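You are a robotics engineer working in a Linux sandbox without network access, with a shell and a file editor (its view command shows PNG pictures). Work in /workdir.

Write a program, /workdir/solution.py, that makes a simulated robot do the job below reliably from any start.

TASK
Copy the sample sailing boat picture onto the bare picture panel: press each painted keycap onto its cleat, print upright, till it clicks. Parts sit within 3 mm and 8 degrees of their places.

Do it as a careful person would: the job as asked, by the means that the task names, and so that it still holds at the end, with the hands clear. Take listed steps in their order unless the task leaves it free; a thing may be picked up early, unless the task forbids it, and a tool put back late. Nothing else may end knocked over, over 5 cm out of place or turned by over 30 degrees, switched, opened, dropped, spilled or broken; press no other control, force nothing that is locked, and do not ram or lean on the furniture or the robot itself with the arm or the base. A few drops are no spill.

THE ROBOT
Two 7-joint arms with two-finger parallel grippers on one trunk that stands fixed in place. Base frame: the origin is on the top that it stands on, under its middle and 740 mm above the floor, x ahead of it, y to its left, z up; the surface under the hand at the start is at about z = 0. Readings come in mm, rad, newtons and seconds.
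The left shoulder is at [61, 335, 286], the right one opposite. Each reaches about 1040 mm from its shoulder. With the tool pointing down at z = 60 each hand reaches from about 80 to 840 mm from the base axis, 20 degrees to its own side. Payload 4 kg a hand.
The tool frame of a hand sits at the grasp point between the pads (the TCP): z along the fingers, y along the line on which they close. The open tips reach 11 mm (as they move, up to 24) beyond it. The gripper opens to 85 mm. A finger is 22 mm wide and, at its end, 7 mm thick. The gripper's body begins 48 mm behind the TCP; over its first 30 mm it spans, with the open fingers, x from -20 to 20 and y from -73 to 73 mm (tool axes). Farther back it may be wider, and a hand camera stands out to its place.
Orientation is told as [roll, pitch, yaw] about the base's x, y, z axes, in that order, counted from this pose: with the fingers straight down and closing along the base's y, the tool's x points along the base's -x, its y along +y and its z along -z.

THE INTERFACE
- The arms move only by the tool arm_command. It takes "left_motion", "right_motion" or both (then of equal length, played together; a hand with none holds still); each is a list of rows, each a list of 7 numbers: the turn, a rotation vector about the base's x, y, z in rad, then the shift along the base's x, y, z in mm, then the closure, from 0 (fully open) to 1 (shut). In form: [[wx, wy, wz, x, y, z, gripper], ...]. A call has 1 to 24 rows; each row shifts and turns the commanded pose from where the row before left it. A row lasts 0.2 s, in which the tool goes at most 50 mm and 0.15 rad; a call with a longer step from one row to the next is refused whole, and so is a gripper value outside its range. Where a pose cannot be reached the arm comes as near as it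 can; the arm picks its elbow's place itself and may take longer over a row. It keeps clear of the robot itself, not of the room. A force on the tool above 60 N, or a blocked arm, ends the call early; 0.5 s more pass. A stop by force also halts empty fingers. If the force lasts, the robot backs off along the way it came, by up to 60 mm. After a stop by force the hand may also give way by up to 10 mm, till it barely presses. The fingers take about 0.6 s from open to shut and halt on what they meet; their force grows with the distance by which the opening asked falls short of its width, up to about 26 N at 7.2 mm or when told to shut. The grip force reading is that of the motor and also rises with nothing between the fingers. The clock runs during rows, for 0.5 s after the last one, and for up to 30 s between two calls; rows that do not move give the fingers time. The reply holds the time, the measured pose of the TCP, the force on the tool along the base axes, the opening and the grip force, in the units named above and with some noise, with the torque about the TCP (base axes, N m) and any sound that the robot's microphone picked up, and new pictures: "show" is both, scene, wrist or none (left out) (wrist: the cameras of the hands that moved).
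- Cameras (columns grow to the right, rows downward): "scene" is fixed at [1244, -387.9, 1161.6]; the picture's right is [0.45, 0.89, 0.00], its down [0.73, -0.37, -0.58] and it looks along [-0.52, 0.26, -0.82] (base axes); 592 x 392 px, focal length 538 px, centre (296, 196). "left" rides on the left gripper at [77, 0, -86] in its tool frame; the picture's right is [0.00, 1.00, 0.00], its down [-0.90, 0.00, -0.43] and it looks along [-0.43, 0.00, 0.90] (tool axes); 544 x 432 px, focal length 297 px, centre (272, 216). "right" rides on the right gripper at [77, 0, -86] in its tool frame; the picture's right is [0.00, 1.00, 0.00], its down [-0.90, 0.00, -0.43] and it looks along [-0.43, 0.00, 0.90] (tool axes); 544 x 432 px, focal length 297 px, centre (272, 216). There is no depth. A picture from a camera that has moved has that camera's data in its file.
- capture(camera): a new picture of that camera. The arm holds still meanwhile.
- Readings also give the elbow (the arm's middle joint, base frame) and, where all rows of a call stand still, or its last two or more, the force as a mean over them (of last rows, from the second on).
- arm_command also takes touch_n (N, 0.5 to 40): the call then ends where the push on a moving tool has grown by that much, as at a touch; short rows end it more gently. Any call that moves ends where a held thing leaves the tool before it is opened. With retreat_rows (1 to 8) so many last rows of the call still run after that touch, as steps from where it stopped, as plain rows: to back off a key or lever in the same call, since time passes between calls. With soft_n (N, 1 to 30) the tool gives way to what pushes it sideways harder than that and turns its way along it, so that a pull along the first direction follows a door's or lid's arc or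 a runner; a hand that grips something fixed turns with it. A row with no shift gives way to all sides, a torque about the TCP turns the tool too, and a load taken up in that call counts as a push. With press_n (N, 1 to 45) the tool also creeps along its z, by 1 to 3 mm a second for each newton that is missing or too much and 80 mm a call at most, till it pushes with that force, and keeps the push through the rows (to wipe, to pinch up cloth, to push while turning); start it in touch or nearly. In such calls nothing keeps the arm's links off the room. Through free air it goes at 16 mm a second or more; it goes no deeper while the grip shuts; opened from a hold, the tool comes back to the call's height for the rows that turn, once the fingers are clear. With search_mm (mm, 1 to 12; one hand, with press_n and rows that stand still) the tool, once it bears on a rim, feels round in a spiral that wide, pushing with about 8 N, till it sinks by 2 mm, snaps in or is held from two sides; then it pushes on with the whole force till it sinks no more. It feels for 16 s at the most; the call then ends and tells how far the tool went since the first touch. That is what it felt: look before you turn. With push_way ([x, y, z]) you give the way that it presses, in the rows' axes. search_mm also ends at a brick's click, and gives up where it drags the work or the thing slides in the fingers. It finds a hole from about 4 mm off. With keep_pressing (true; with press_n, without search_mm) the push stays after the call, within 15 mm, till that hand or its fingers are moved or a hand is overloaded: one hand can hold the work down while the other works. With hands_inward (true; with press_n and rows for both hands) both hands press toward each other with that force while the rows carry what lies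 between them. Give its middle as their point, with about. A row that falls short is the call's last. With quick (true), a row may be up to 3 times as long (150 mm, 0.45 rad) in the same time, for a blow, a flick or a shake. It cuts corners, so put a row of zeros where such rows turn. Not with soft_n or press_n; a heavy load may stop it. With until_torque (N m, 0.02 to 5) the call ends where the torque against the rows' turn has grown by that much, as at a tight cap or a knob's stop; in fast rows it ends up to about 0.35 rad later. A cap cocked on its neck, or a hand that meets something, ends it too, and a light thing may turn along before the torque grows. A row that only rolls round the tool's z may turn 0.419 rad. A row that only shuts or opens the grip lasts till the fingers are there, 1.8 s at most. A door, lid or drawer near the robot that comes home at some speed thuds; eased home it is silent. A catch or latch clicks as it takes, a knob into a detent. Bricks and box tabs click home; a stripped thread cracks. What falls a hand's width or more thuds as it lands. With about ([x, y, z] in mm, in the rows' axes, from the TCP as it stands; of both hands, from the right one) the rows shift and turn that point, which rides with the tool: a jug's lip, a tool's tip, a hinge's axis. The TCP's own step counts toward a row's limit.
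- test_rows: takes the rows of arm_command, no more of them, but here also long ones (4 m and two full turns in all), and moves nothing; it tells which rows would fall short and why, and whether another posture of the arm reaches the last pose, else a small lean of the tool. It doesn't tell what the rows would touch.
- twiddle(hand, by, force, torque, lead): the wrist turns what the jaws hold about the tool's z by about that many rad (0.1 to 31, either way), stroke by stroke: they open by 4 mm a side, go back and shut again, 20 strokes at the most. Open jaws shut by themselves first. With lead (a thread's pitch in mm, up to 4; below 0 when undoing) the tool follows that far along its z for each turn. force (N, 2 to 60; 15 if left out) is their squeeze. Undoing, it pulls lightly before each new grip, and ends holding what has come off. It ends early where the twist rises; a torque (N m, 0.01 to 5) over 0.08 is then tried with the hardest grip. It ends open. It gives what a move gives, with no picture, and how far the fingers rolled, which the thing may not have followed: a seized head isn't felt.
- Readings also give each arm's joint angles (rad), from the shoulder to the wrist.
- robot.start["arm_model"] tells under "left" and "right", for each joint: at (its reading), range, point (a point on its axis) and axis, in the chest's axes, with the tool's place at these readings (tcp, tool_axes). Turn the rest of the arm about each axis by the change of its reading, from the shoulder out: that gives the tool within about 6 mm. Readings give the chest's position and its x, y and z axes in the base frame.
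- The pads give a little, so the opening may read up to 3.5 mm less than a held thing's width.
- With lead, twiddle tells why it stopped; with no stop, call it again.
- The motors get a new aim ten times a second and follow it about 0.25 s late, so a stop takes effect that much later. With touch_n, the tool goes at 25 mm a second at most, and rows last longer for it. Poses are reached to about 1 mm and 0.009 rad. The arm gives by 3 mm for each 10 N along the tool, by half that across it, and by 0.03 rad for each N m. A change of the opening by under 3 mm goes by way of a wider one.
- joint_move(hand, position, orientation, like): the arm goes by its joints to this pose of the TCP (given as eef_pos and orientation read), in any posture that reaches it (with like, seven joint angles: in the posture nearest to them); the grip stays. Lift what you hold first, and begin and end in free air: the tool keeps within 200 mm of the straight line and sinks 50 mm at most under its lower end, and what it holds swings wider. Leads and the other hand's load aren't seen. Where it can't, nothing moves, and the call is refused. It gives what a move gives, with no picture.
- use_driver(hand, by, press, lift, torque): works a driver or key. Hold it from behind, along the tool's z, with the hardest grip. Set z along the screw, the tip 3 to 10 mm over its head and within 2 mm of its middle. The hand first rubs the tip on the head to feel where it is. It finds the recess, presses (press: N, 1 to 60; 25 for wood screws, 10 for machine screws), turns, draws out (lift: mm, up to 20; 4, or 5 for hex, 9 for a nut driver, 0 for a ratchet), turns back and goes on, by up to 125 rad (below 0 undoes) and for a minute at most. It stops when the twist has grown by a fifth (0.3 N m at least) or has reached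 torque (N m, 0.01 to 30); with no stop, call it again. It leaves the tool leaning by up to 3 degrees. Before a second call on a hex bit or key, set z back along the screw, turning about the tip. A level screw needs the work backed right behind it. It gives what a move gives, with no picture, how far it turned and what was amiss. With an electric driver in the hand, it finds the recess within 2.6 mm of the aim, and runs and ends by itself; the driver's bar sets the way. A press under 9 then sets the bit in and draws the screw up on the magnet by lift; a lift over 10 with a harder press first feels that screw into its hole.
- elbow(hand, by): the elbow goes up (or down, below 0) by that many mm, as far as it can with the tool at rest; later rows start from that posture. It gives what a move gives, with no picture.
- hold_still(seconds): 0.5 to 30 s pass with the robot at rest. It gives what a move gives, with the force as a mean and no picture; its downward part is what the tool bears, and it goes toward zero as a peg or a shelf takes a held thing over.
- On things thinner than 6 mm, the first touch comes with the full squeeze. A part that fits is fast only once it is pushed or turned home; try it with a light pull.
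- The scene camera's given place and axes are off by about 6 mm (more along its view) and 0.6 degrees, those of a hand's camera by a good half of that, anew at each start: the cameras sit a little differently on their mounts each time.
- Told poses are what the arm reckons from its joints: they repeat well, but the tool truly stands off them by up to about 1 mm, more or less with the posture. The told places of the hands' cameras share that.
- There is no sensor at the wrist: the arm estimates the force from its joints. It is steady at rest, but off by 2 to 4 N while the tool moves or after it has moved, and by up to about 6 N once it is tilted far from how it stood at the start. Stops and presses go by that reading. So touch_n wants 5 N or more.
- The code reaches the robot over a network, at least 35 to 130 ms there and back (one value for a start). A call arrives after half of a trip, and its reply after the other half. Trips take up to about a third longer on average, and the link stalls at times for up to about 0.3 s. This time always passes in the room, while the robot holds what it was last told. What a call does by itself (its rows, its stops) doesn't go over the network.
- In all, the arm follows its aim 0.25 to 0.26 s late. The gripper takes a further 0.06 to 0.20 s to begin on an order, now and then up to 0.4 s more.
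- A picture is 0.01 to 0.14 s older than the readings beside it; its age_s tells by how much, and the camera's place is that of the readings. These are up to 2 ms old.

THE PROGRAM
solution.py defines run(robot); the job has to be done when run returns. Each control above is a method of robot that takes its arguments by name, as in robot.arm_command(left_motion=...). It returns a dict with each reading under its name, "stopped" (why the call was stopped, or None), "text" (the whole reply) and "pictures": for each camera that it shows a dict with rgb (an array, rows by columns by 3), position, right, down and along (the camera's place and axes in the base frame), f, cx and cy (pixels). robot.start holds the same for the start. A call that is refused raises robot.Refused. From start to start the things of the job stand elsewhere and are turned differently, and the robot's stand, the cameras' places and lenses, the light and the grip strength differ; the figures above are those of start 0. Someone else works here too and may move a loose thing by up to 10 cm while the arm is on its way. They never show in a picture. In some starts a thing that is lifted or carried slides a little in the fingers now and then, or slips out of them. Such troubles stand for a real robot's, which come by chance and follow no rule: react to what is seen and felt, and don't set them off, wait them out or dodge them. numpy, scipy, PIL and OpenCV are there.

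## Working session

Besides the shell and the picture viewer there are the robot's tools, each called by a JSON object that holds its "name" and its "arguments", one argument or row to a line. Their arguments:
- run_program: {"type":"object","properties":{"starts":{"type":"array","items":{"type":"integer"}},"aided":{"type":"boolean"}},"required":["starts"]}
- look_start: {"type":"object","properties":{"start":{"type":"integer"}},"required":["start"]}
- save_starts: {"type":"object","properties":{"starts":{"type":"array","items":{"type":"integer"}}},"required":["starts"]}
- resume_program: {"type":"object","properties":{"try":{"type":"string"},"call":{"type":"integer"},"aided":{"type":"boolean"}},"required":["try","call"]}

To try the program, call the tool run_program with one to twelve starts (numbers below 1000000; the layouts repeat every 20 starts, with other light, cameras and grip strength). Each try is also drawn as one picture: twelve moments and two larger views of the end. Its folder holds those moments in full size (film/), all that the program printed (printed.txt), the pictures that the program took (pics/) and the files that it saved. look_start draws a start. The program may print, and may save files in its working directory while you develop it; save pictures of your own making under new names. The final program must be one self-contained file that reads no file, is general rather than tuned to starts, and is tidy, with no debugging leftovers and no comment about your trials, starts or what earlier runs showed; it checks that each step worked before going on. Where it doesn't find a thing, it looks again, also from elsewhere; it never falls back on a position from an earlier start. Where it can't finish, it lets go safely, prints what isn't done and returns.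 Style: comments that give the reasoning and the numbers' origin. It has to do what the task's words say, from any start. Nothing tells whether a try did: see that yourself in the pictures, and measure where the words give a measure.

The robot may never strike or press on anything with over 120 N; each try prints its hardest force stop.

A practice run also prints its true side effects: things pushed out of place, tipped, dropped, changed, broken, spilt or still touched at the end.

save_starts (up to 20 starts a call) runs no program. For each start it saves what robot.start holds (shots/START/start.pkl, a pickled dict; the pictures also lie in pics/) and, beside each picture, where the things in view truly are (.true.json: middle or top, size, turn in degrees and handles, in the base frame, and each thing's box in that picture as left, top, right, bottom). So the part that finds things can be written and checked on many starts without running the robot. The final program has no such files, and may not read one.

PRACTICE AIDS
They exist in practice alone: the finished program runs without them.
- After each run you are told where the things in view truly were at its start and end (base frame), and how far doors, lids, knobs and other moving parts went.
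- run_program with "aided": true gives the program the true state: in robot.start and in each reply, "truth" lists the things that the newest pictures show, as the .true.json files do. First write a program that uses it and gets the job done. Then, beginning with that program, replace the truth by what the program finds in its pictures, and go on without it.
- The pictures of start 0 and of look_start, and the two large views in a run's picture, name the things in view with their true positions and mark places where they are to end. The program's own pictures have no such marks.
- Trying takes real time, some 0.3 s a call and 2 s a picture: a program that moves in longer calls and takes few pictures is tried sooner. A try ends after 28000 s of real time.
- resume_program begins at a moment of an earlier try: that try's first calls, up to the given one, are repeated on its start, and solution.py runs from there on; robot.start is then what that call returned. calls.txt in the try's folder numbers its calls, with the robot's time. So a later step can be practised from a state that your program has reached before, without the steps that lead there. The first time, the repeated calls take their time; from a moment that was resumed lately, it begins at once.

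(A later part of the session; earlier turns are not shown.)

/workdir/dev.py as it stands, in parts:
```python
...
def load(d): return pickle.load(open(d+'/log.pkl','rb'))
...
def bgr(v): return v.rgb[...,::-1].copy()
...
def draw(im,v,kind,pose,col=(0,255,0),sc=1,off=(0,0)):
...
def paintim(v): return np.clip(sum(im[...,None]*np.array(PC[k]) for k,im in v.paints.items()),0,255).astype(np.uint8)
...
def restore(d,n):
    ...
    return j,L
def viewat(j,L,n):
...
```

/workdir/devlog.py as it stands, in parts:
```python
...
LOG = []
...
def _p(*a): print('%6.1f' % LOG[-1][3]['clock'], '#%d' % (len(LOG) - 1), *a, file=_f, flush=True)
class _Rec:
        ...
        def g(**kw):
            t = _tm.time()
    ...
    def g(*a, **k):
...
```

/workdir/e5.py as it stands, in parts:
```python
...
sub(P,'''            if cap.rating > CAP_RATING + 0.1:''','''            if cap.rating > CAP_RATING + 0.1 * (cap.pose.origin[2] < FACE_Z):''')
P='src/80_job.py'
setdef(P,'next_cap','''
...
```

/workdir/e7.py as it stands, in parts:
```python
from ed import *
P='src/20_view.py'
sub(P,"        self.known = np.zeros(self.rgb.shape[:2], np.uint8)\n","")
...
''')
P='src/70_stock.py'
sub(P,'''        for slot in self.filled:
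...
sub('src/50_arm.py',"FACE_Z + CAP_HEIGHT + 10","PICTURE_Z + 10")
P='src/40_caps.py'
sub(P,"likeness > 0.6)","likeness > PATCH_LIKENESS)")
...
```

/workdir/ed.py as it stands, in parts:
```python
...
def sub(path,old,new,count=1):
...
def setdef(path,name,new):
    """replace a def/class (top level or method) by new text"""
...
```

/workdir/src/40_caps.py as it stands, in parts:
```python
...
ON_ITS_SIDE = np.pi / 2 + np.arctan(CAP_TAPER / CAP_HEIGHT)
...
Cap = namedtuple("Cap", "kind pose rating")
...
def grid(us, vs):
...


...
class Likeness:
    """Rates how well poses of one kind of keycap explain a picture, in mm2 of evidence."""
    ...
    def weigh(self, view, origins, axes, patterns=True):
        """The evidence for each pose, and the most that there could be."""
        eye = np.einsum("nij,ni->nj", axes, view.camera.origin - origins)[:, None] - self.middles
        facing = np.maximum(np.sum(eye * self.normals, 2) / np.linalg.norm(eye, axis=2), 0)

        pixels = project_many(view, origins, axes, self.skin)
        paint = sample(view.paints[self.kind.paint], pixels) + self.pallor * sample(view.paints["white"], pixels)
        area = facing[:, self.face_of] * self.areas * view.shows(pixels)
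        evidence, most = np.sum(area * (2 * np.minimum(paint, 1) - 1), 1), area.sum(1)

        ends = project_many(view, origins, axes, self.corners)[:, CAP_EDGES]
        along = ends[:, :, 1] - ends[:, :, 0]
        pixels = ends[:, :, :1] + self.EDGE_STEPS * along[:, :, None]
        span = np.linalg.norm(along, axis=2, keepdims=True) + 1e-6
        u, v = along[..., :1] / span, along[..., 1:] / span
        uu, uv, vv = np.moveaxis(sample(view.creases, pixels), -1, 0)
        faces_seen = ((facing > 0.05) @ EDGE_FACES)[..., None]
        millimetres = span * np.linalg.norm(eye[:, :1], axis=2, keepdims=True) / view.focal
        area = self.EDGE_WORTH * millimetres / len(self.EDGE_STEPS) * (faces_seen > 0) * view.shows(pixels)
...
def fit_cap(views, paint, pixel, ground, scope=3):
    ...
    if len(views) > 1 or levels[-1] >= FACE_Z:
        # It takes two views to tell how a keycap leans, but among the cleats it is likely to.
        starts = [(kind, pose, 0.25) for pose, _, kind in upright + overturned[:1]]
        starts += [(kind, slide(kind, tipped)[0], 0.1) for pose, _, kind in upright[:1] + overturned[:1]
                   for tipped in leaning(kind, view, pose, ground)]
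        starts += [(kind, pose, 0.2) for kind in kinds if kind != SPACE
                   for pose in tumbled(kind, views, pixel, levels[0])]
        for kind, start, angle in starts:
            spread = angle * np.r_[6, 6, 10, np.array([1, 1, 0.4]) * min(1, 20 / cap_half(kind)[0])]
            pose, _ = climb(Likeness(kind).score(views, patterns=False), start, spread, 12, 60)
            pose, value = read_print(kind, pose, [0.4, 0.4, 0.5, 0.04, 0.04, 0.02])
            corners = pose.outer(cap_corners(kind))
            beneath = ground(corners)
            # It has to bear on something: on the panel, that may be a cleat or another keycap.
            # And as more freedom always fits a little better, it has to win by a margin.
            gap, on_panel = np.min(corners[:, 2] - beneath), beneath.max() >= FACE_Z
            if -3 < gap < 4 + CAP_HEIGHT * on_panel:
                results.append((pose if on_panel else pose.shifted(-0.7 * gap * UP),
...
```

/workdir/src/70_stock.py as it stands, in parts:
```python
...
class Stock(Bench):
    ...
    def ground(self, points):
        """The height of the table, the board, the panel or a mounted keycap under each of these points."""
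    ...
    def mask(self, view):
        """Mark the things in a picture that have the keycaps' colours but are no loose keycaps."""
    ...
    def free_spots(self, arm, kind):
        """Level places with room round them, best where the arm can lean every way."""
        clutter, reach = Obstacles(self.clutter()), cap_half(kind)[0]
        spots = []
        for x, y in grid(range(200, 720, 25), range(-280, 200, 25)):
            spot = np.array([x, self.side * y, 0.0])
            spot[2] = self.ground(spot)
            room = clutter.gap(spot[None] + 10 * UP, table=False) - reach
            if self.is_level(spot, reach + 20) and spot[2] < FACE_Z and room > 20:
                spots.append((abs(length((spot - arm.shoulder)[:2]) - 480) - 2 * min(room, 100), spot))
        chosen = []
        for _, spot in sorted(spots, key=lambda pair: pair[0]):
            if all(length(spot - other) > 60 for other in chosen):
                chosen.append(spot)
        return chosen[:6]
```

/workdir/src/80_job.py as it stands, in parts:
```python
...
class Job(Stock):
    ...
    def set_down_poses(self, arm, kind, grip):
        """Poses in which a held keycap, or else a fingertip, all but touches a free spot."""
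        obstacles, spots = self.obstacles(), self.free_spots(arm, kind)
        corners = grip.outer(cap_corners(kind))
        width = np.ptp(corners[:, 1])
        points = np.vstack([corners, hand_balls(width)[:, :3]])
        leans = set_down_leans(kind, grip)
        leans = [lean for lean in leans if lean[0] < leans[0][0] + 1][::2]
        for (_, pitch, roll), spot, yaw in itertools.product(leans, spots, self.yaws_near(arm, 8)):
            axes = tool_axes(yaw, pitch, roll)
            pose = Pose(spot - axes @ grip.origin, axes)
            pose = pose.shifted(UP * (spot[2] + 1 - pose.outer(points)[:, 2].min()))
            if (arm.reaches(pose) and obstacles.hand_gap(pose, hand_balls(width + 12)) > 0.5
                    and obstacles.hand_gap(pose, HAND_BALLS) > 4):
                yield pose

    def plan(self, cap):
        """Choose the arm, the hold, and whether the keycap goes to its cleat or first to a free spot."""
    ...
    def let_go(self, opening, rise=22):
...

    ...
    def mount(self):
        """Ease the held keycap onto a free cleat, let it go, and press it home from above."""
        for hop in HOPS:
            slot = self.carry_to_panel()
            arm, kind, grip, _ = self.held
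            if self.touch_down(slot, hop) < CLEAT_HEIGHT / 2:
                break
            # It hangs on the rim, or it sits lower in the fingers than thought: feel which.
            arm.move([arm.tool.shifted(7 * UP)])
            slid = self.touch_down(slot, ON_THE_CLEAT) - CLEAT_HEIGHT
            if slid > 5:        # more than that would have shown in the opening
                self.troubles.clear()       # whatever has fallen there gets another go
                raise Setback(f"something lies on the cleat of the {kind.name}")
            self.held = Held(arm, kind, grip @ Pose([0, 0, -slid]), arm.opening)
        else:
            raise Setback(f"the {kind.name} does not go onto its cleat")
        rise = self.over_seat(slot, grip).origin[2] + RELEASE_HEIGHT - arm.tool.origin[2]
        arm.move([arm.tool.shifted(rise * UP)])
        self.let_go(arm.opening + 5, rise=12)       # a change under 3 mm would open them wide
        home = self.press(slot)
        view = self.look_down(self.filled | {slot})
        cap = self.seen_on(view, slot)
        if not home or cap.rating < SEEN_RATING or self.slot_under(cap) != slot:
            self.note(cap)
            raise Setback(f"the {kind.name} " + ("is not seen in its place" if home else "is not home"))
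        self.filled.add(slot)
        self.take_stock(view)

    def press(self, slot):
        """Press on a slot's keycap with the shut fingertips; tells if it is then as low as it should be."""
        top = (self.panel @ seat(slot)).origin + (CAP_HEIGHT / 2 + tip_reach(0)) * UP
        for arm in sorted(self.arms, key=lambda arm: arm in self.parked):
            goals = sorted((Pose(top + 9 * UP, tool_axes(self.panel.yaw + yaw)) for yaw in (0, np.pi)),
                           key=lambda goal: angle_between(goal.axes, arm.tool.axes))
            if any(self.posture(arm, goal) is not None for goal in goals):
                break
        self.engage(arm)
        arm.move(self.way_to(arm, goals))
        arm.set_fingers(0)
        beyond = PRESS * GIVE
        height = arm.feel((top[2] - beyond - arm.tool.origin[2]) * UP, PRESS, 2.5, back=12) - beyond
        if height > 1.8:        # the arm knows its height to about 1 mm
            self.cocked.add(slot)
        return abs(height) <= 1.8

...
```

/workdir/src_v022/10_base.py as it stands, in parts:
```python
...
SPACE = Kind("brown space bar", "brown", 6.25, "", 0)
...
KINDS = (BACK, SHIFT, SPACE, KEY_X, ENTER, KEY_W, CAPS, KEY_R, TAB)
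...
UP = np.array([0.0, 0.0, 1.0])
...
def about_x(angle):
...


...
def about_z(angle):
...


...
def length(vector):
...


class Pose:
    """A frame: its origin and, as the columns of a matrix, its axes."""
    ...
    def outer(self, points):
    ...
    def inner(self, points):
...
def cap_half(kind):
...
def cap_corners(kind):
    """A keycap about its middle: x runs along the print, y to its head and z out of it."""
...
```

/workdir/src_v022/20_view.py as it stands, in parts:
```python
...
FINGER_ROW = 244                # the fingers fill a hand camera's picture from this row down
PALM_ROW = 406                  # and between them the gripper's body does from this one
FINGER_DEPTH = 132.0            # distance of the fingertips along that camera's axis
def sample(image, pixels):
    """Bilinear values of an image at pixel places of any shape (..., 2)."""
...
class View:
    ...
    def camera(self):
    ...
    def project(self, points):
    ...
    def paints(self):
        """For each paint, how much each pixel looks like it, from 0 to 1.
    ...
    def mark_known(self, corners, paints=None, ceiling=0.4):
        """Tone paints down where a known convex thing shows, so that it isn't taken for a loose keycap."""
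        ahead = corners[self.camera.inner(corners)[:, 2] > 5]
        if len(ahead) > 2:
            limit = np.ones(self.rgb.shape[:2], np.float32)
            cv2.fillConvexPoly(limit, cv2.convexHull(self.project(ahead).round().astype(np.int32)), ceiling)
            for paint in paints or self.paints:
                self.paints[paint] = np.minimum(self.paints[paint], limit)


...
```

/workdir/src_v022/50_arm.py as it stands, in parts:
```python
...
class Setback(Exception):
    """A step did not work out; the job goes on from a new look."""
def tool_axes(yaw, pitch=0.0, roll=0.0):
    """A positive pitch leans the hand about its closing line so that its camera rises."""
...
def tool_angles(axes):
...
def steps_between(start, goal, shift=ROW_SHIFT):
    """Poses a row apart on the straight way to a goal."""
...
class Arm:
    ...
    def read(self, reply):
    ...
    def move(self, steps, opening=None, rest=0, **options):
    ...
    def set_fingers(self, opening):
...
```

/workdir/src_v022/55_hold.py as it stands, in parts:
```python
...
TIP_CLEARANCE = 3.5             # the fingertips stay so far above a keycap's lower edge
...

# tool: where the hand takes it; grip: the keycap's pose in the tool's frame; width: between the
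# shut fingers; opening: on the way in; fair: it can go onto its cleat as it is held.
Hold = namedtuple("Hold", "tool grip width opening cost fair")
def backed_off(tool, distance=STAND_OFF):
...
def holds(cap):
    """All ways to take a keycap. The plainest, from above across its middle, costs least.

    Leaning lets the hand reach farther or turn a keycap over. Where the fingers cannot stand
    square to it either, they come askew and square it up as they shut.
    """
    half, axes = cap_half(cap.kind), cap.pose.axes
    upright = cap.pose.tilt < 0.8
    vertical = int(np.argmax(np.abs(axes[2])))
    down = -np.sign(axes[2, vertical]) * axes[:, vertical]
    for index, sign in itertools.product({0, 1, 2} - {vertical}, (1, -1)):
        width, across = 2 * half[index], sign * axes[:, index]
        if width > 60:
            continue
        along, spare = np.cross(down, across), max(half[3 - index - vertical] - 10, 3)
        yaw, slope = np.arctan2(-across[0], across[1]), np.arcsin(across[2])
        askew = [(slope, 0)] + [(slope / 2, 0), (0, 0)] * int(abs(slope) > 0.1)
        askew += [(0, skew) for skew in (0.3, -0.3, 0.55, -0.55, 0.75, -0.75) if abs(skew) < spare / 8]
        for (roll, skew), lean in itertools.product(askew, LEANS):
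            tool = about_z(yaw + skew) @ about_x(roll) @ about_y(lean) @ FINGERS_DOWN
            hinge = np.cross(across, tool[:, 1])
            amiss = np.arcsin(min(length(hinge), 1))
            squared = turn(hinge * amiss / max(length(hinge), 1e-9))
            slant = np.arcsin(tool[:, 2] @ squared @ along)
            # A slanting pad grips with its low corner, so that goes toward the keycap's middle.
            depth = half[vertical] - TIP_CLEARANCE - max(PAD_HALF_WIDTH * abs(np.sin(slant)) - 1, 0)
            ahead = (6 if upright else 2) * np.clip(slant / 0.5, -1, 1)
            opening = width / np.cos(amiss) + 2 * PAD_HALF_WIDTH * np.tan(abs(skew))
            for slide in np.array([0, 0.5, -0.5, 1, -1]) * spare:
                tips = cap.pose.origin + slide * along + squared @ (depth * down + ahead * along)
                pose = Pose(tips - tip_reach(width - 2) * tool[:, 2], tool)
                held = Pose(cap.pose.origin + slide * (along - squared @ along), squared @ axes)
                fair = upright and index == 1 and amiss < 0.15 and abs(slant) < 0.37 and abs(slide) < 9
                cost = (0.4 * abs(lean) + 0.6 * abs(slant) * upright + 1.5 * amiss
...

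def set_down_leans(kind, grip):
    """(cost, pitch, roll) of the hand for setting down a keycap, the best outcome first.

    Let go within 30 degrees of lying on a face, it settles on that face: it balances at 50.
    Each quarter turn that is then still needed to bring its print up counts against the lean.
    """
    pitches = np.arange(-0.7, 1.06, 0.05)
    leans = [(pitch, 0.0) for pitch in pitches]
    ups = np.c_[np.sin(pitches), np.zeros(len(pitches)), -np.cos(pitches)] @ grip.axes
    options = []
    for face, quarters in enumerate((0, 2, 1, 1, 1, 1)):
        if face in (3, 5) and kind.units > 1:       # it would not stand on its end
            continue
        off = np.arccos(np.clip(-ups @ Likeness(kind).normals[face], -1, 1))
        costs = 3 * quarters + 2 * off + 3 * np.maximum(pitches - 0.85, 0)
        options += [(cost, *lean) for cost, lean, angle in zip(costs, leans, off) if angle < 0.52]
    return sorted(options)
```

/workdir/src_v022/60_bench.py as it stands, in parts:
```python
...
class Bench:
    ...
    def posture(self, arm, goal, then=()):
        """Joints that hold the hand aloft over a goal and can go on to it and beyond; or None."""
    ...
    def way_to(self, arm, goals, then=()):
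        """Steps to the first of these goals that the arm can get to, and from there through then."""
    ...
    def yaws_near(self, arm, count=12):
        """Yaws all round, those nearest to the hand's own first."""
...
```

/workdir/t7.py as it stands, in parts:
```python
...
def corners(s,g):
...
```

```bash
cd /workdir && python - <<'EOF'
exec(open('ed.py').read())
f='src/40_caps.py'
sub(f,'''            spread = angle * np.r_[6, 6, 10, np.array([1, 1, 0.4]) * min(1, 20 / cap_half(kind)[0])]
''','''            tipping = min(1, 20 / cap_half(kind)[0])
            spread = angle * np.array([6, 6, 10 * (len(views) > 1), tipping, tipping, 0.4 * tipping])
''')
EOF
python t37.py 023_start38 green 162 184 208 237; (timeout 500 python t22.py 'runs/023_start[345][14569]' > a.txt 2>&1; timeout 900 python t23.py >> a.txt 2>&1 ) & timeout 560 python t28.py 'runs/023_*' | cut -c1-220
```

```text
162 green Tab [546.87  99.78  43.46] [-94.94  99.85  80.01] 0.69 1.4s
184 green Tab [541.91  99.24  40.77] [175.9   22.36  22.34] 0.33 1.4s
208 green Tab [546.21  98.73  45.14] [67.2  49.91 41.58] 0.45 1.0s
237 green Tab [546.81  99.01  43.75] [ 87.42  95.87 -84.11] 0.78 1.2s
023_start34 44 white W [ 1 [] []
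023_start34 416 red Caps [ [] []
023_start36 35 red R [-61. [('red R', array([456.,  -4.,  38.]), np.float64(0.64))] []
023_start36 47 red R [  4. [('red R', array([533., -24.,  40.]), np.float64(0.75))] []
023_start36 189 white Enter [] []
023_start36 277 red R [-22. [('red R', array([497.,  37.,  39.]), np.float64(0.54))] [([499.0, 41.0, 47.0], 145)]
023_start38 55 160.1 #53 [] []
023_start38 150 green Tab [ [('green Tab', array([593., 107.,  38.]), np.float64(0.69))] []
023_start38 162 434.9 #160 [('green Tab', array([547., 100.,  43.]), np.float64(0.69))] []
023_start38 258 brown X [92 [('green Tab', array([544.,  97.,  42.]), np.float64(0.36)), ('brown X', array([615., 107.,  38.]), np.float64(0.6))] [([615.0, 107.0, 38.0], 0)]
023_start38 800 3117.8 #797 [] []
023_start45 343 white Enter [('white Enter', array([453., 101.,  38.]), np.float64(0.59))] []
023_start51 65 white W [ [('white W', array([ 582., -102.,   38.]), np.float64(0.62))] []
023_start51 100 red R [70. [('red R', array([604.,  25.,  38.]), np.float64(0.68))] []
023_start51 112 red R [-6.6 [('red R', array([522.,  -9.,  40.]), np.float64(0.58))] []
023_start59 147 white Enter [] []
023_start59 197 white Enter [('white Enter', array([ 594., -113.,   38.]), np.float64(0.81))] []
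```

```bash
cd /workdir && sleep 420; cat a.txt | cut -c1-200; for s in 34 36 45 51 59; do grep -B3 "SETBACK" runs/023_start$s/trace.txt | grep -v "^--" | awk '/SETBACK/ && !/test drop/ {print p2; print p1; print $0; print ""} {p2=p1; p1=$0}' | cut -c1-150 | sed "s/^/$s/"; done
```

```text
166
('019_start8', 457) blue Back [-1.2  2.1  0.1] tilt 1/0 dyaw 1 r 0.71
('023_start34', 70) white W [-0.1  2.2 14.5] tilt 0/0 dyaw 117 r 0.43
('023_start34', 71) white W [-0.3  2.2 14.5] tilt 0/0 dyaw 117 r 0.43
('023_start34', 110) red R [ 0.8  0.3 -0.5] tilt 180/180 dyaw 0 r 0.40
('023_start34', 118) red R [ 2.1 -0.7  2.7] tilt 176/180 dyaw 0 r 0.61
('023_start34', 202) brown Shift [ 1.6 -0.2  0.7] tilt 100/0 dyaw -180 r 0.33
('023_start34', 206) brown Shift [ 2.  -0.7  3.1] tilt 5/0 dyaw 1 r 0.41
('023_start34', 208) brown Shift [ 2.1 -1.   2.2] tilt 1/0 dyaw -0 r 0.49
('023_start36', 121) brown X [ 1.  -0.2 -0.5] tilt 180/180 dyaw 0 r 0.39
('023_start36', 282) red R [ 2.7 -1.9 -9.5] tilt 180/145 dyaw 0 r 0.57
('023_start36', 283) red R [ 0.8 -0.2 -1.9] tilt 152/145 dyaw 0 r 0.60
('023_start36', 648) white Enter [ 1.  -0.1 -0.2] tilt 101/100 dyaw 0 r 0.30
('023_start45', 200) white Enter [-0.5 -1.3 -0.1] tilt 9/21 dyaw -0 r 0.50
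('023_start45', 201) white Enter [-0.3 -0.8  0. ] tilt 12/21 dyaw 0 r 0.47
('023_start45', 214) white Enter [ 0.7  0.3 -0.5] tilt 180/180 dyaw 0 r 0.32
('023_start45', 244) brown Shift [ 0.3  0.3 -0.6] tilt 2/0 dyaw -0 r 0.34
('023_start45', 245) brown Shift [ 0.1  0.4 -0.3] tilt 2/0 dyaw -0 r 0.35
('023_start45', 309) brown space bar [-2.9  2.  -0.5] tilt 0/0 dyaw 0 r 0.78
('023_start45', 572) white Enter [-0.8  0.1  0.4] tilt 101/100 dyaw 0 r 0.25
('023_start51', 180) white Enter [-2.2 -2.4  2.8] tilt 31/180 dyaw 0 r 0.45
166 [0.79 0.78 1.86] 3.7 s each
34 342.3 #110 study (red R [573.8 -32.7  37.5] yaw -71 tilt 180 r 0.40, (left, hold [ 19.3 -37.2   0. ] w 18 open 23 cost 0.26 grip [ 4.1 -0.  26.3], Fa
34 362.8 #112 feel 8N 12.2 left [555.3 -39.4  70.9] F [ 0.1 -0.5  2.8] open 23.8
34 362.8 #112 SETBACK in pick the fingers met something on the way to the red R
34
34
34 564.4 #186 identify 1 None
34 564.4 #186 SETBACK in study the white Enter is not where it was seen
34
36 695.3 #277 recover right [488.2  26.7 181.8] F [-0.4  1.3  0.2] open 85.2 [-127.7    0.2   -0.2]
36 699.9 #278 identify 1 None
36 699.9 #278 SETBACK in study the red R is not where it was seen
36
36
36 763.3 #293 identify 1 None
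36 763.3 #293 SETBACK in study the red R is not where it was seen
36
361034.3 #397 study (white Enter [684.6 -38.7  15.5] yaw -10 tilt 0 r 0.82, (right, hold [169.8   0.    0. ] w 18 open 32 cost 0.00 grip [ 0.   0.  21.2
361039.0 #399 feel 8N -1.2 right [684.5 -39.   35.5] F [-0.2  1.1  1.4] open 32.5
361042.5 #402 SETBACK in pick the fingers missed the white Enter
36
361088.6 #425 advance ok filled 12 loose 8
36
361088.6 #425 SETBACK in study no arm gets a view of [659. 308.   6.]
36
36
361679.3 #659 identify 1 None
361679.3 #659 SETBACK in study the white Enter is not where it was seen
36
451330.0 #511 swing left True [ 1.2  1.  -0.9  1.5  1.2  1.5  0.5]
451331.3 #512 identify 2 white Enter [ 203.1 -152.2    8.1] yaw 120 tilt 100 r 0.45
451331.3 #512 SETBACK in study no way for the left arm
45
51
51 258.8 #85 identify 1 None
51 258.8 #85 SETBACK in study the white Enter is not where it was seen
51
51 520.1 #180 identify 2 white Enter [498.8 -39.4  40.8] yaw 177 tilt 31 r 0.45
51 544.8 #181 identify 2 None
51 544.8 #181 SETBACK in study the white Enter is not where it was seen
51
51
51 630.7 #201 identify 1 None
51 630.7 #201 SETBACK in study the white W is not where it was seen
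51
511101.5 #378 advance ok filled 10 loose 12
51
511101.5 #378 SETBACK in study no arm gets a view of [720. 339.   7.]
51
511503.8 #545 swing left True [ 0.8  0.9 -0.9  1.5  0.8  1.1  2.9]
511505.0 #546 identify 2 red R [ 199.5 -155.7    7.7] yaw -15 tilt 100 r 0.72
511505.0 #546 SETBACK in study no way for the left arm
51
591577.1 #604 swing right True [ 1.1  0.7 -0.3  1.6  0.3  0.9 -2.1]
591578.3 #605 identify 2 white Enter [202.5 156.8   7.7] yaw 103 tilt 100 r 0.62
591578.3 #605 SETBACK in study no way for the right arm
59
```

```bash
cd /workdir && python t23.py "k in [('023_start34',70),('023_start34',202),('023_start36',648),('023_start45',200),('023_start45',214),('023_start45',244),('023_start45',572),('023_start51',180)]" >/dev/null; grep -A12 "#70 \|#202 " runs/023_start34/trace.txt | grep "identify\|study" | cut -c1-150
```

```text
 215.7 #70 identify 2 white W [479.9 -67.8  37.5] yaw -63 tilt 0 r 0.43
 226.3 #71 identify 2 white W [479.7 -67.8  37.5] yaw -63 tilt 0 r 0.43
 226.3 #71 study (white W [479.7 -67.8  37.5] yaw -63 tilt 0 r 0.43, (right, hold [116.6   0.    0. ] w 18 open 32 cost 0.00 grip [ 0.   0.  25.7], Tr
 610.5 #202 identify 2 brown Shift [394.6 -77.2  38.7] yaw 101 tilt 100 r 0.33
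 629.3 #206 identify 2 brown Shift [395.  -77.7  41.1] yaw -78 tilt 5 r 0.41
 646.3 #208 identify 2 brown Shift [395.1 -78.   40.2] yaw -79 tilt 1 r 0.49
 646.3 #208 study (brown Shift [395.1 -78.   40.2] yaw -79 tilt 1 r 0.49, (left, hold [101.    0.   -1.3] w 18 open 23 cost 0.00 grip [ 0.1  0.1 24.2]
```

View /workdir/m.png

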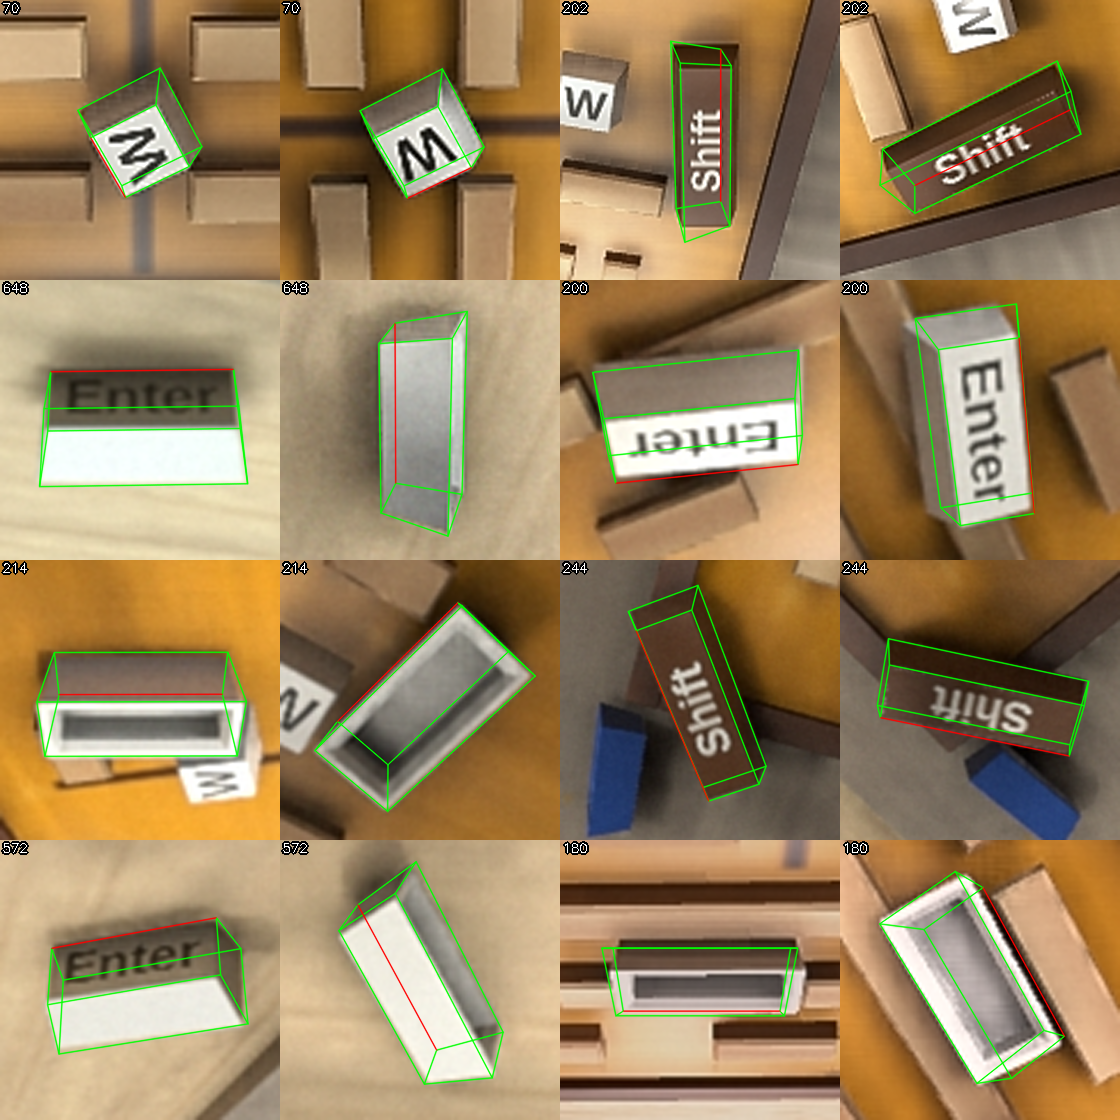

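```bash
cd /workdir && cp src/40_caps.py /tmp/40.bak && python - <<'EOF'
exec(open('ed.py').read())
f='src/40_caps.py'
sub(f,'''        paint = sample(view.paints[self.kind.paint], pixels) + self.pallor * sample(view.paints["white"], pixels)
''','''        paint = sample(view.paints[self.kind.paint], pixels)
        paint = paint + self.pallor * sample(view.paints["white"], pixels)
        if self.kind.paint == "white":      # its steep faces take on the colour of the ground
            paint = np.maximum(paint, 0.35 * (axes[:, 2] @ self.normals.T < 0.3)[:, self.face_of])
''')
sub('src/70_stock.py','''                spots.append((abs(length((spot - arm.shoulder)[:2]) - 480) - 2 * min(room, 100), spot))
''','''                cramp = abs(length((spot - arm.shoulder)[:2]) - 480) + max(350 - x, 0)
                spots.append((cramp - 2 * min(room, 100), spot))
''')
EOF
cat > t39.py <<'EOF'
exec(open('dev.py').read())
ims=[]
for d,p in (('runs/023_start36',[659,308,6]),('runs/023_start51',[720,339,7])):
    S=pickle.load(open(d+'/state.pkl','rb')); s,c=next((s,c) for s in S for c in s['loose'] if length(c[1][0]-p)<4)
    j,L=restore(d,s['n']); v=viewat(j,L,s['n']); print(s['n'],KINDS[c[0]].name,c[2],v.project(np.array(p))); j.mask(v)
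    im=bgr(v); draw(im,v,KINDS[c[0]],Pose(*c[1])); ims.append(np.hstack([im,paintim(v)]))
cv2.imwrite('m0.png',np.vstack(ims))
EOF
python t39.py; timeout 500 python t23.py "'white' in c['name']"
```

```text
107 brown space bar 0.533778173782634 [450.23  64.65]
358 white Enter 0.5548063901434703 [ 61.54 360.4 ]
('023_start34', 70) white W [-0.2  2.3 14.5] tilt 0/0 dyaw 116 r 0.54
('023_start34', 71) white W [-0.3  2.2 14.5] tilt 0/0 dyaw 116 r 0.54
('023_start45', 200) white Enter [-0.7 -1.4 -0.1] tilt 6/21 dyaw -0 r 0.56
('023_start45', 201) white Enter [-0.5 -1.3 -0. ] tilt 7/21 dyaw 0 r 0.51
('023_start45', 572) white Enter [-0.9  1.8  1.8] tilt 83/100 dyaw 0 r 0.35
50 [0.73 0.9  2.93] 4.2 s each
```

View /workdir/m0.png

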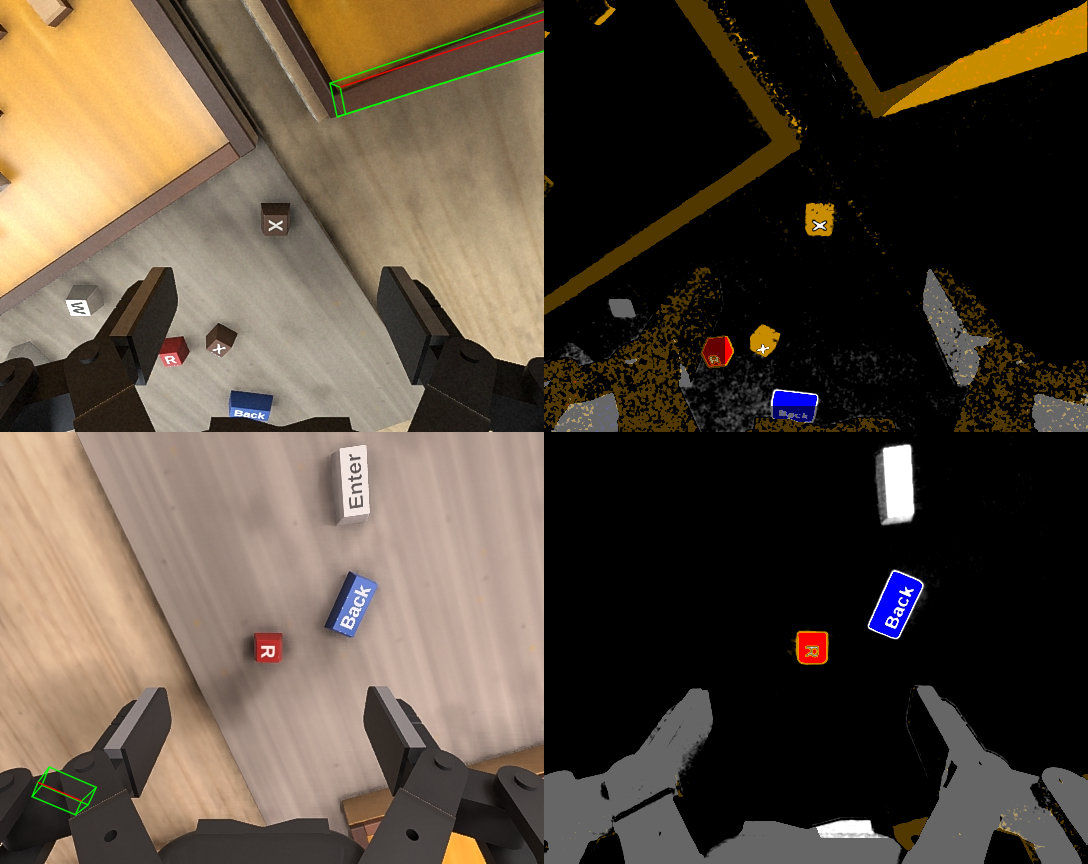

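```bash
cd /workdir && python - <<'EOF'
exec(open('ed.py').read())
sub('src/40_caps.py','0.35 * (axes[:, 2] @ self.normals.T < 0.3)','0.3 * (axes[:, 2] @ self.normals.T < 0.3)')
f='src/20_view.py'
sub(f,'PALM_ROW = 406 ','PALM_ROW = 380 ')
sub(f,'''        ahead = corners[self.camera.inner(corners)[:, 2] > 5]
''','''        # Some corners may lie behind the camera, so points between them stand in for those.
        points = np.linspace(corners[:, None], corners, 20).reshape(-1, 3)
        ahead = points[self.camera.inner(points)[:, 2] > 5]
''')
EOF
(timeout 570 python t36.py 'runs/02[23]_*' > a.txt 2>&1 &) ; timeout 570 python t27.py 'runs/022_*'; sleep 200; cat a.txt; sed -n '/#397 study/,+8p' runs/023_start36/trace.txt | cut -c1-170; grep -B3 -A6 "fingers missed" runs/022_start65/trace.txt | cut -c1-170
```

```text
022_start63 0.4s 1 ['#277 brown space bar [520.  30.  47.] r0.20']
022_start65 1.2s 0 []
022_start67 0.6s 0 []
022_start71 0.6s 1 ['#129 brown X [468. -15.  41.] r0.21']
022_start74 0.6s 0 []
022_start78 0.9s 3 ['#128 brown space bar [502.  27.  45.] r0.23', '#148 brown space bar [520.  28.  40.] r0.28', '#342 brown space bar [506.  26.  40.] r0.25']
022_start63 19 19 18s []
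022_start65 19 19 18s []
022_start67 19 19 16s []
022_start71 19 19 19s []
022_start74 19 19 9s []
022_start78 19 19 15s []
023_start34 19 19 11s []
023_start36 19 19 17s []
023_start38 19 19 10s []
023_start45 19 19 22s []
023_start51 20 20 18s []
023_start59 19 19 10s []
1034.3 #397 study (white Enter [684.6 -38.7  15.5] yaw -10 tilt 0 r 0.82, (right, hold [169.8   0.    0. ] w 18 open 32 cost 0.00 grip [ 0.   0.  21.2], True))
1039.0 #399 feel 8N -1.2 right [684.5 -39.   35.5] F [-0.2  1.1  1.4] open 32.5
1042.5 #402 SETBACK in pick the fingers missed the white Enter
1045.3 #404 recover right [667.6 -35.6 182.3] F [-0.4  1.1  0.3] open 85.2 [169.7  -0.4   0.3]
1049.2 #405 identify 1 blue Back [ 278.  -179.7    6.5] yaw -174 tilt 0 r 0.84
1053.3 #407 swing right True [-0.1  0.5 -0.9  2.4  0.7  0.6 -1.3]
1054.5 #408 identify 2 blue Back [ 277.9 -179.7    6.5] yaw -174 tilt 0 r 0.80
1054.5 #408 study (blue Back [ 277.9 -179.7    6.5] yaw -174 tilt 0 r 0.80, (right, hold [-174.    0.    0.] w 18 open 32 cost 0.00 grip [ 0.   0.  21.2], True))
1058.9 #410 feel 8N -0.5 right [ 278.4 -179.9   27.2] F [-0.2  1.6  1.9] open 32.5
 870.1 #365 identify 2 white Enter [736.1 123.8  15.5] yaw -168 tilt 0 r 0.78
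 870.1 #365 study (white Enter [736.1 123.8  15.5] yaw -168 tilt 0 r 0.78, (left, hold [12.1  0.   0. ] w 18 open 32 cost 0.00 grip [ 0.   0.  21.2], True))
 876.3 #367 feel 8N 0.7 left [735.9 123.4  37.4] F [ 0.2 -0.7  0.6] open 31.7
 879.0 #369 SETBACK in pick the fingers missed the white Enter
 886.5 #371 recover left [719.2 129.3 181.2] F [-1.6  0.4 -1.6] open 85.1 [162.2   0.3   0.2]
 888.9 #372 identify 1 white Enter [715.8  35.   15.5] yaw -168 tilt 0 r 0.84
 893.2 #373 identify 2 white Enter [715.9  35.   15.5] yaw -168 tilt 0 r 0.83
 899.1 #374 identify 2 white Enter [715.9  35.1  15.5] yaw -168 tilt 0 r 0.80
 899.1 #374 study (white Enter [715.9  35.1  15.5] yaw -168 tilt 0 r 0.80, (left, hold [-168.    11.5   -0. ] w 18 open 32 cost 0.20 grip [-2.  -0.  21.9], True))
 904.7 #376 feel 8N -0.3 left [713.6  34.4  37.1] F [0.4 0.6 2.8] open 32.3
```

```bash
cd /workdir && cp -r src src_v024 && python - <<'EOF'
exec(open('ed.py').read())
f='src/55_hold.py'
setdef(f,'set_down_leans','''def set_down_leans(kind, grip):
    """(cost, pitch, roll) of the hand for setting down a keycap, the best outcome first.

    Let go within 30 degrees of lying on a face, it settles on that face: it balances at 50.
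    Each quarter turn that is then still needed to bring its print up counts against the lean.
    """
    pitches, rolls, limit = np.arange(-0.7, 1.06, 0.05), [0], 0.52
    if kind == SPACE:       # too long to be taken by its ends, it has to make do with a roll
        pitches, rolls, limit = pitches[::2], [0, MOST_ROLL, -MOST_ROLL], 0.8
    pitch, roll = grid(pitches, rolls).T
    ups = np.c_[np.sin(pitch), np.cos(pitch) * np.sin(roll), -np.cos(pitch) * np.cos(roll)] @ grip.axes
    options = []
    for face, quarters in enumerate((0, 2, 1, 1, 1, 1)):
        if face in (3, 5) and kind.units > 1:       # it would not stand on its end
            continue
        off = np.arccos(np.clip(-ups @ Likeness(kind).normals[face], -1, 1))
        cost = 3 * quarters + 2 * off + 3 * np.maximum(pitch - 0.85, 0)
        options += np.c_[cost, pitch, roll][off < limit].tolist()
    return sorted(options)''')
sub(f,'''
# tool: where the hand takes it''','''MOST_ROLL = 0.85                # beyond, the gripper's side meets the table before its tips do

# tool: where the hand takes it''')
sub(f,'''            depth = half[vertical] - TIP_CLEARANCE - max(''','''            depth = half[vertical] - clearance - max(''')
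sub(f,'''    vertical = int(np.argmax(np.abs(axes[2])))
''','''    # To be rolled over, the space bar has to stand out from the lower finger.
    clearance = half[1] + 2 if cap.kind == SPACE and not upright else TIP_CLEARANCE
    vertical = int(np.argmax(np.abs(axes[2])))
''')
sub(f,'''    # To be rolled over, the space bar has to stand out from the lower finger.
    clearance = half[1] + 2 if cap.kind == SPACE and not upright else TIP_CLEARANCE
    vertical = int(np.argmax(np.abs(axes[2])))
''','''    vertical = int(np.argmax(np.abs(axes[2])))
    # To be rolled over, the space bar is taken by its upper 5 mm, or it would stay on the lower finger.
    clearance = 2 * half[vertical] - 5 if cap.kind == SPACE and not upright else TIP_CLEARANCE
''')
f='src/80_job.py'
setdef(f,'let_go','''    def let_go(self, opening, back=22):
        arm, self.held = self.held.arm, None
        arm.set_fingers(opening)
        arm.move(steps_between(arm.tool, backed_off(arm.tool, back), 12))''')
sub(f,'rise=12)','back=12)')
EOF
cat > bar.py <<'EOF'


# practice only: overturn the space bar, then stop once it is mounted
_next = Job.next_cap
def _only_bar(self, patience):
    if any(s.kind == SPACE for s in self.filled) or len(LOG) > 260:
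        self.searches = 99
        return None
    return next((c for c in self.loose if c.kind == SPACE), None)
Job.next_cap = _only_bar
_pick = Job.pick
_over = []
def _overturning(self, arm, cap, hold):
    if cap.pose.tilt > 1: _over.append(1)
    _pick(self, arm, cap, hold)
    if not _over:
        spot = self.free_spots(arm, SPACE)[0]
        rnd = np.random.default_rng(len(LOG) + int(spot[0]))
        arm.move(self.way_to(arm, [Pose(spot + 62 * UP, tool_axes(y, 0, r * rnd.uniform(1.1, 1.35))) for y in self.yaws_near(arm) for r in (1, -1)]))
        _p('DROP'); arm.set_fingers(30); arm.move(steps_between(arm.tool, backed_off(arm.tool, 40))); arm.set_fingers(0)
        raise Setback("test drop")
Job.pick = _overturning
EOF
sh build.sh bar.py; python lint.py
cat > t40.py <<'EOF'
exec(open('dev.py').read())
j,L=restore('runs/022_start71',400); j.filled={s for s in j.filled if s.kind!=SPACE}
for tilt,z in ((ON_ITS_SIDE,7.7),(np.pi,6.5),(0,6.5)):
  for p,yaw in (((400,-220),.3),((750,50),2.)):
    cap=Cap(SPACE,Pose([*p,z+j.ground(np.r_[p,0])],about_z(yaw)@about_x(tilt)),.8); j.loose=[cap]; t0=time.time()
    try:
        arm,hold,direct=j.plan(cap); j.loose=[]; g=next(g for g in j.set_down_poses(arm,SPACE,hold.grip) if j.posture(arm,g) is not None)
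        print(arm.name,direct,np.degrees(tool_angles(hold.tool.axes)),hold.grip.origin,'->',g.origin,np.degrees(tool_angles(g.axes)),'tilt %.0f low %.1f'%(np.degrees((g@hold.grip).tilt),(g@hold.grip).outer(cap_corners(SPACE))[:,2].min()),'%.1fs'%(time.time()-t0))
    except Setback as e: print(e)
EOF
python t40.py
```

```text
undefined []
attr undefined ['EDGE_STEPS', 'PRINT_WORTH', 'EDGE_WORTH']
once only ['__matmul__']
long lines 10 max 117
left False [-164.83   11.28  -10.23] [-1.81  0.   29.12] -> [267.45 -16.68  47.66] [132.1   0.   48.7] tilt 41 low 10.0 1.2s
left False [118.23  19.73  10.67] [-3.64  0.   30.08] -> [252.49 -52.75  53.67] [177.1   0.  -48.7] tilt 41 low 10.0 0.9s
left False [-162.81    0.      0.  ] [-0.    0.   25.66] -> [266.56 -19.57  47.  ] [132.1  -11.46  48.7 ] tilt 130 low 10.0 1.3s
left False [114.59  11.46  -0.  ] [-1.32  0.   26.64] -> [250.3  -50.05  44.25] [177.1   0.  -48.7] tilt 130 low 10.0 0.9s
left True [-162.81    0.      0.  ] [ 0.    0.   21.16] -> [250.   -30.    37.66] [177.1   0.    0. ] tilt 0 low 10.0 0.7s
left True [114.59  11.46  -0.  ] [-1.99 -0.   21.91] -> [247.6  -29.88  38.37] [177.1   11.46   0.  ] tilt 0 low 10.0 0.5s
```

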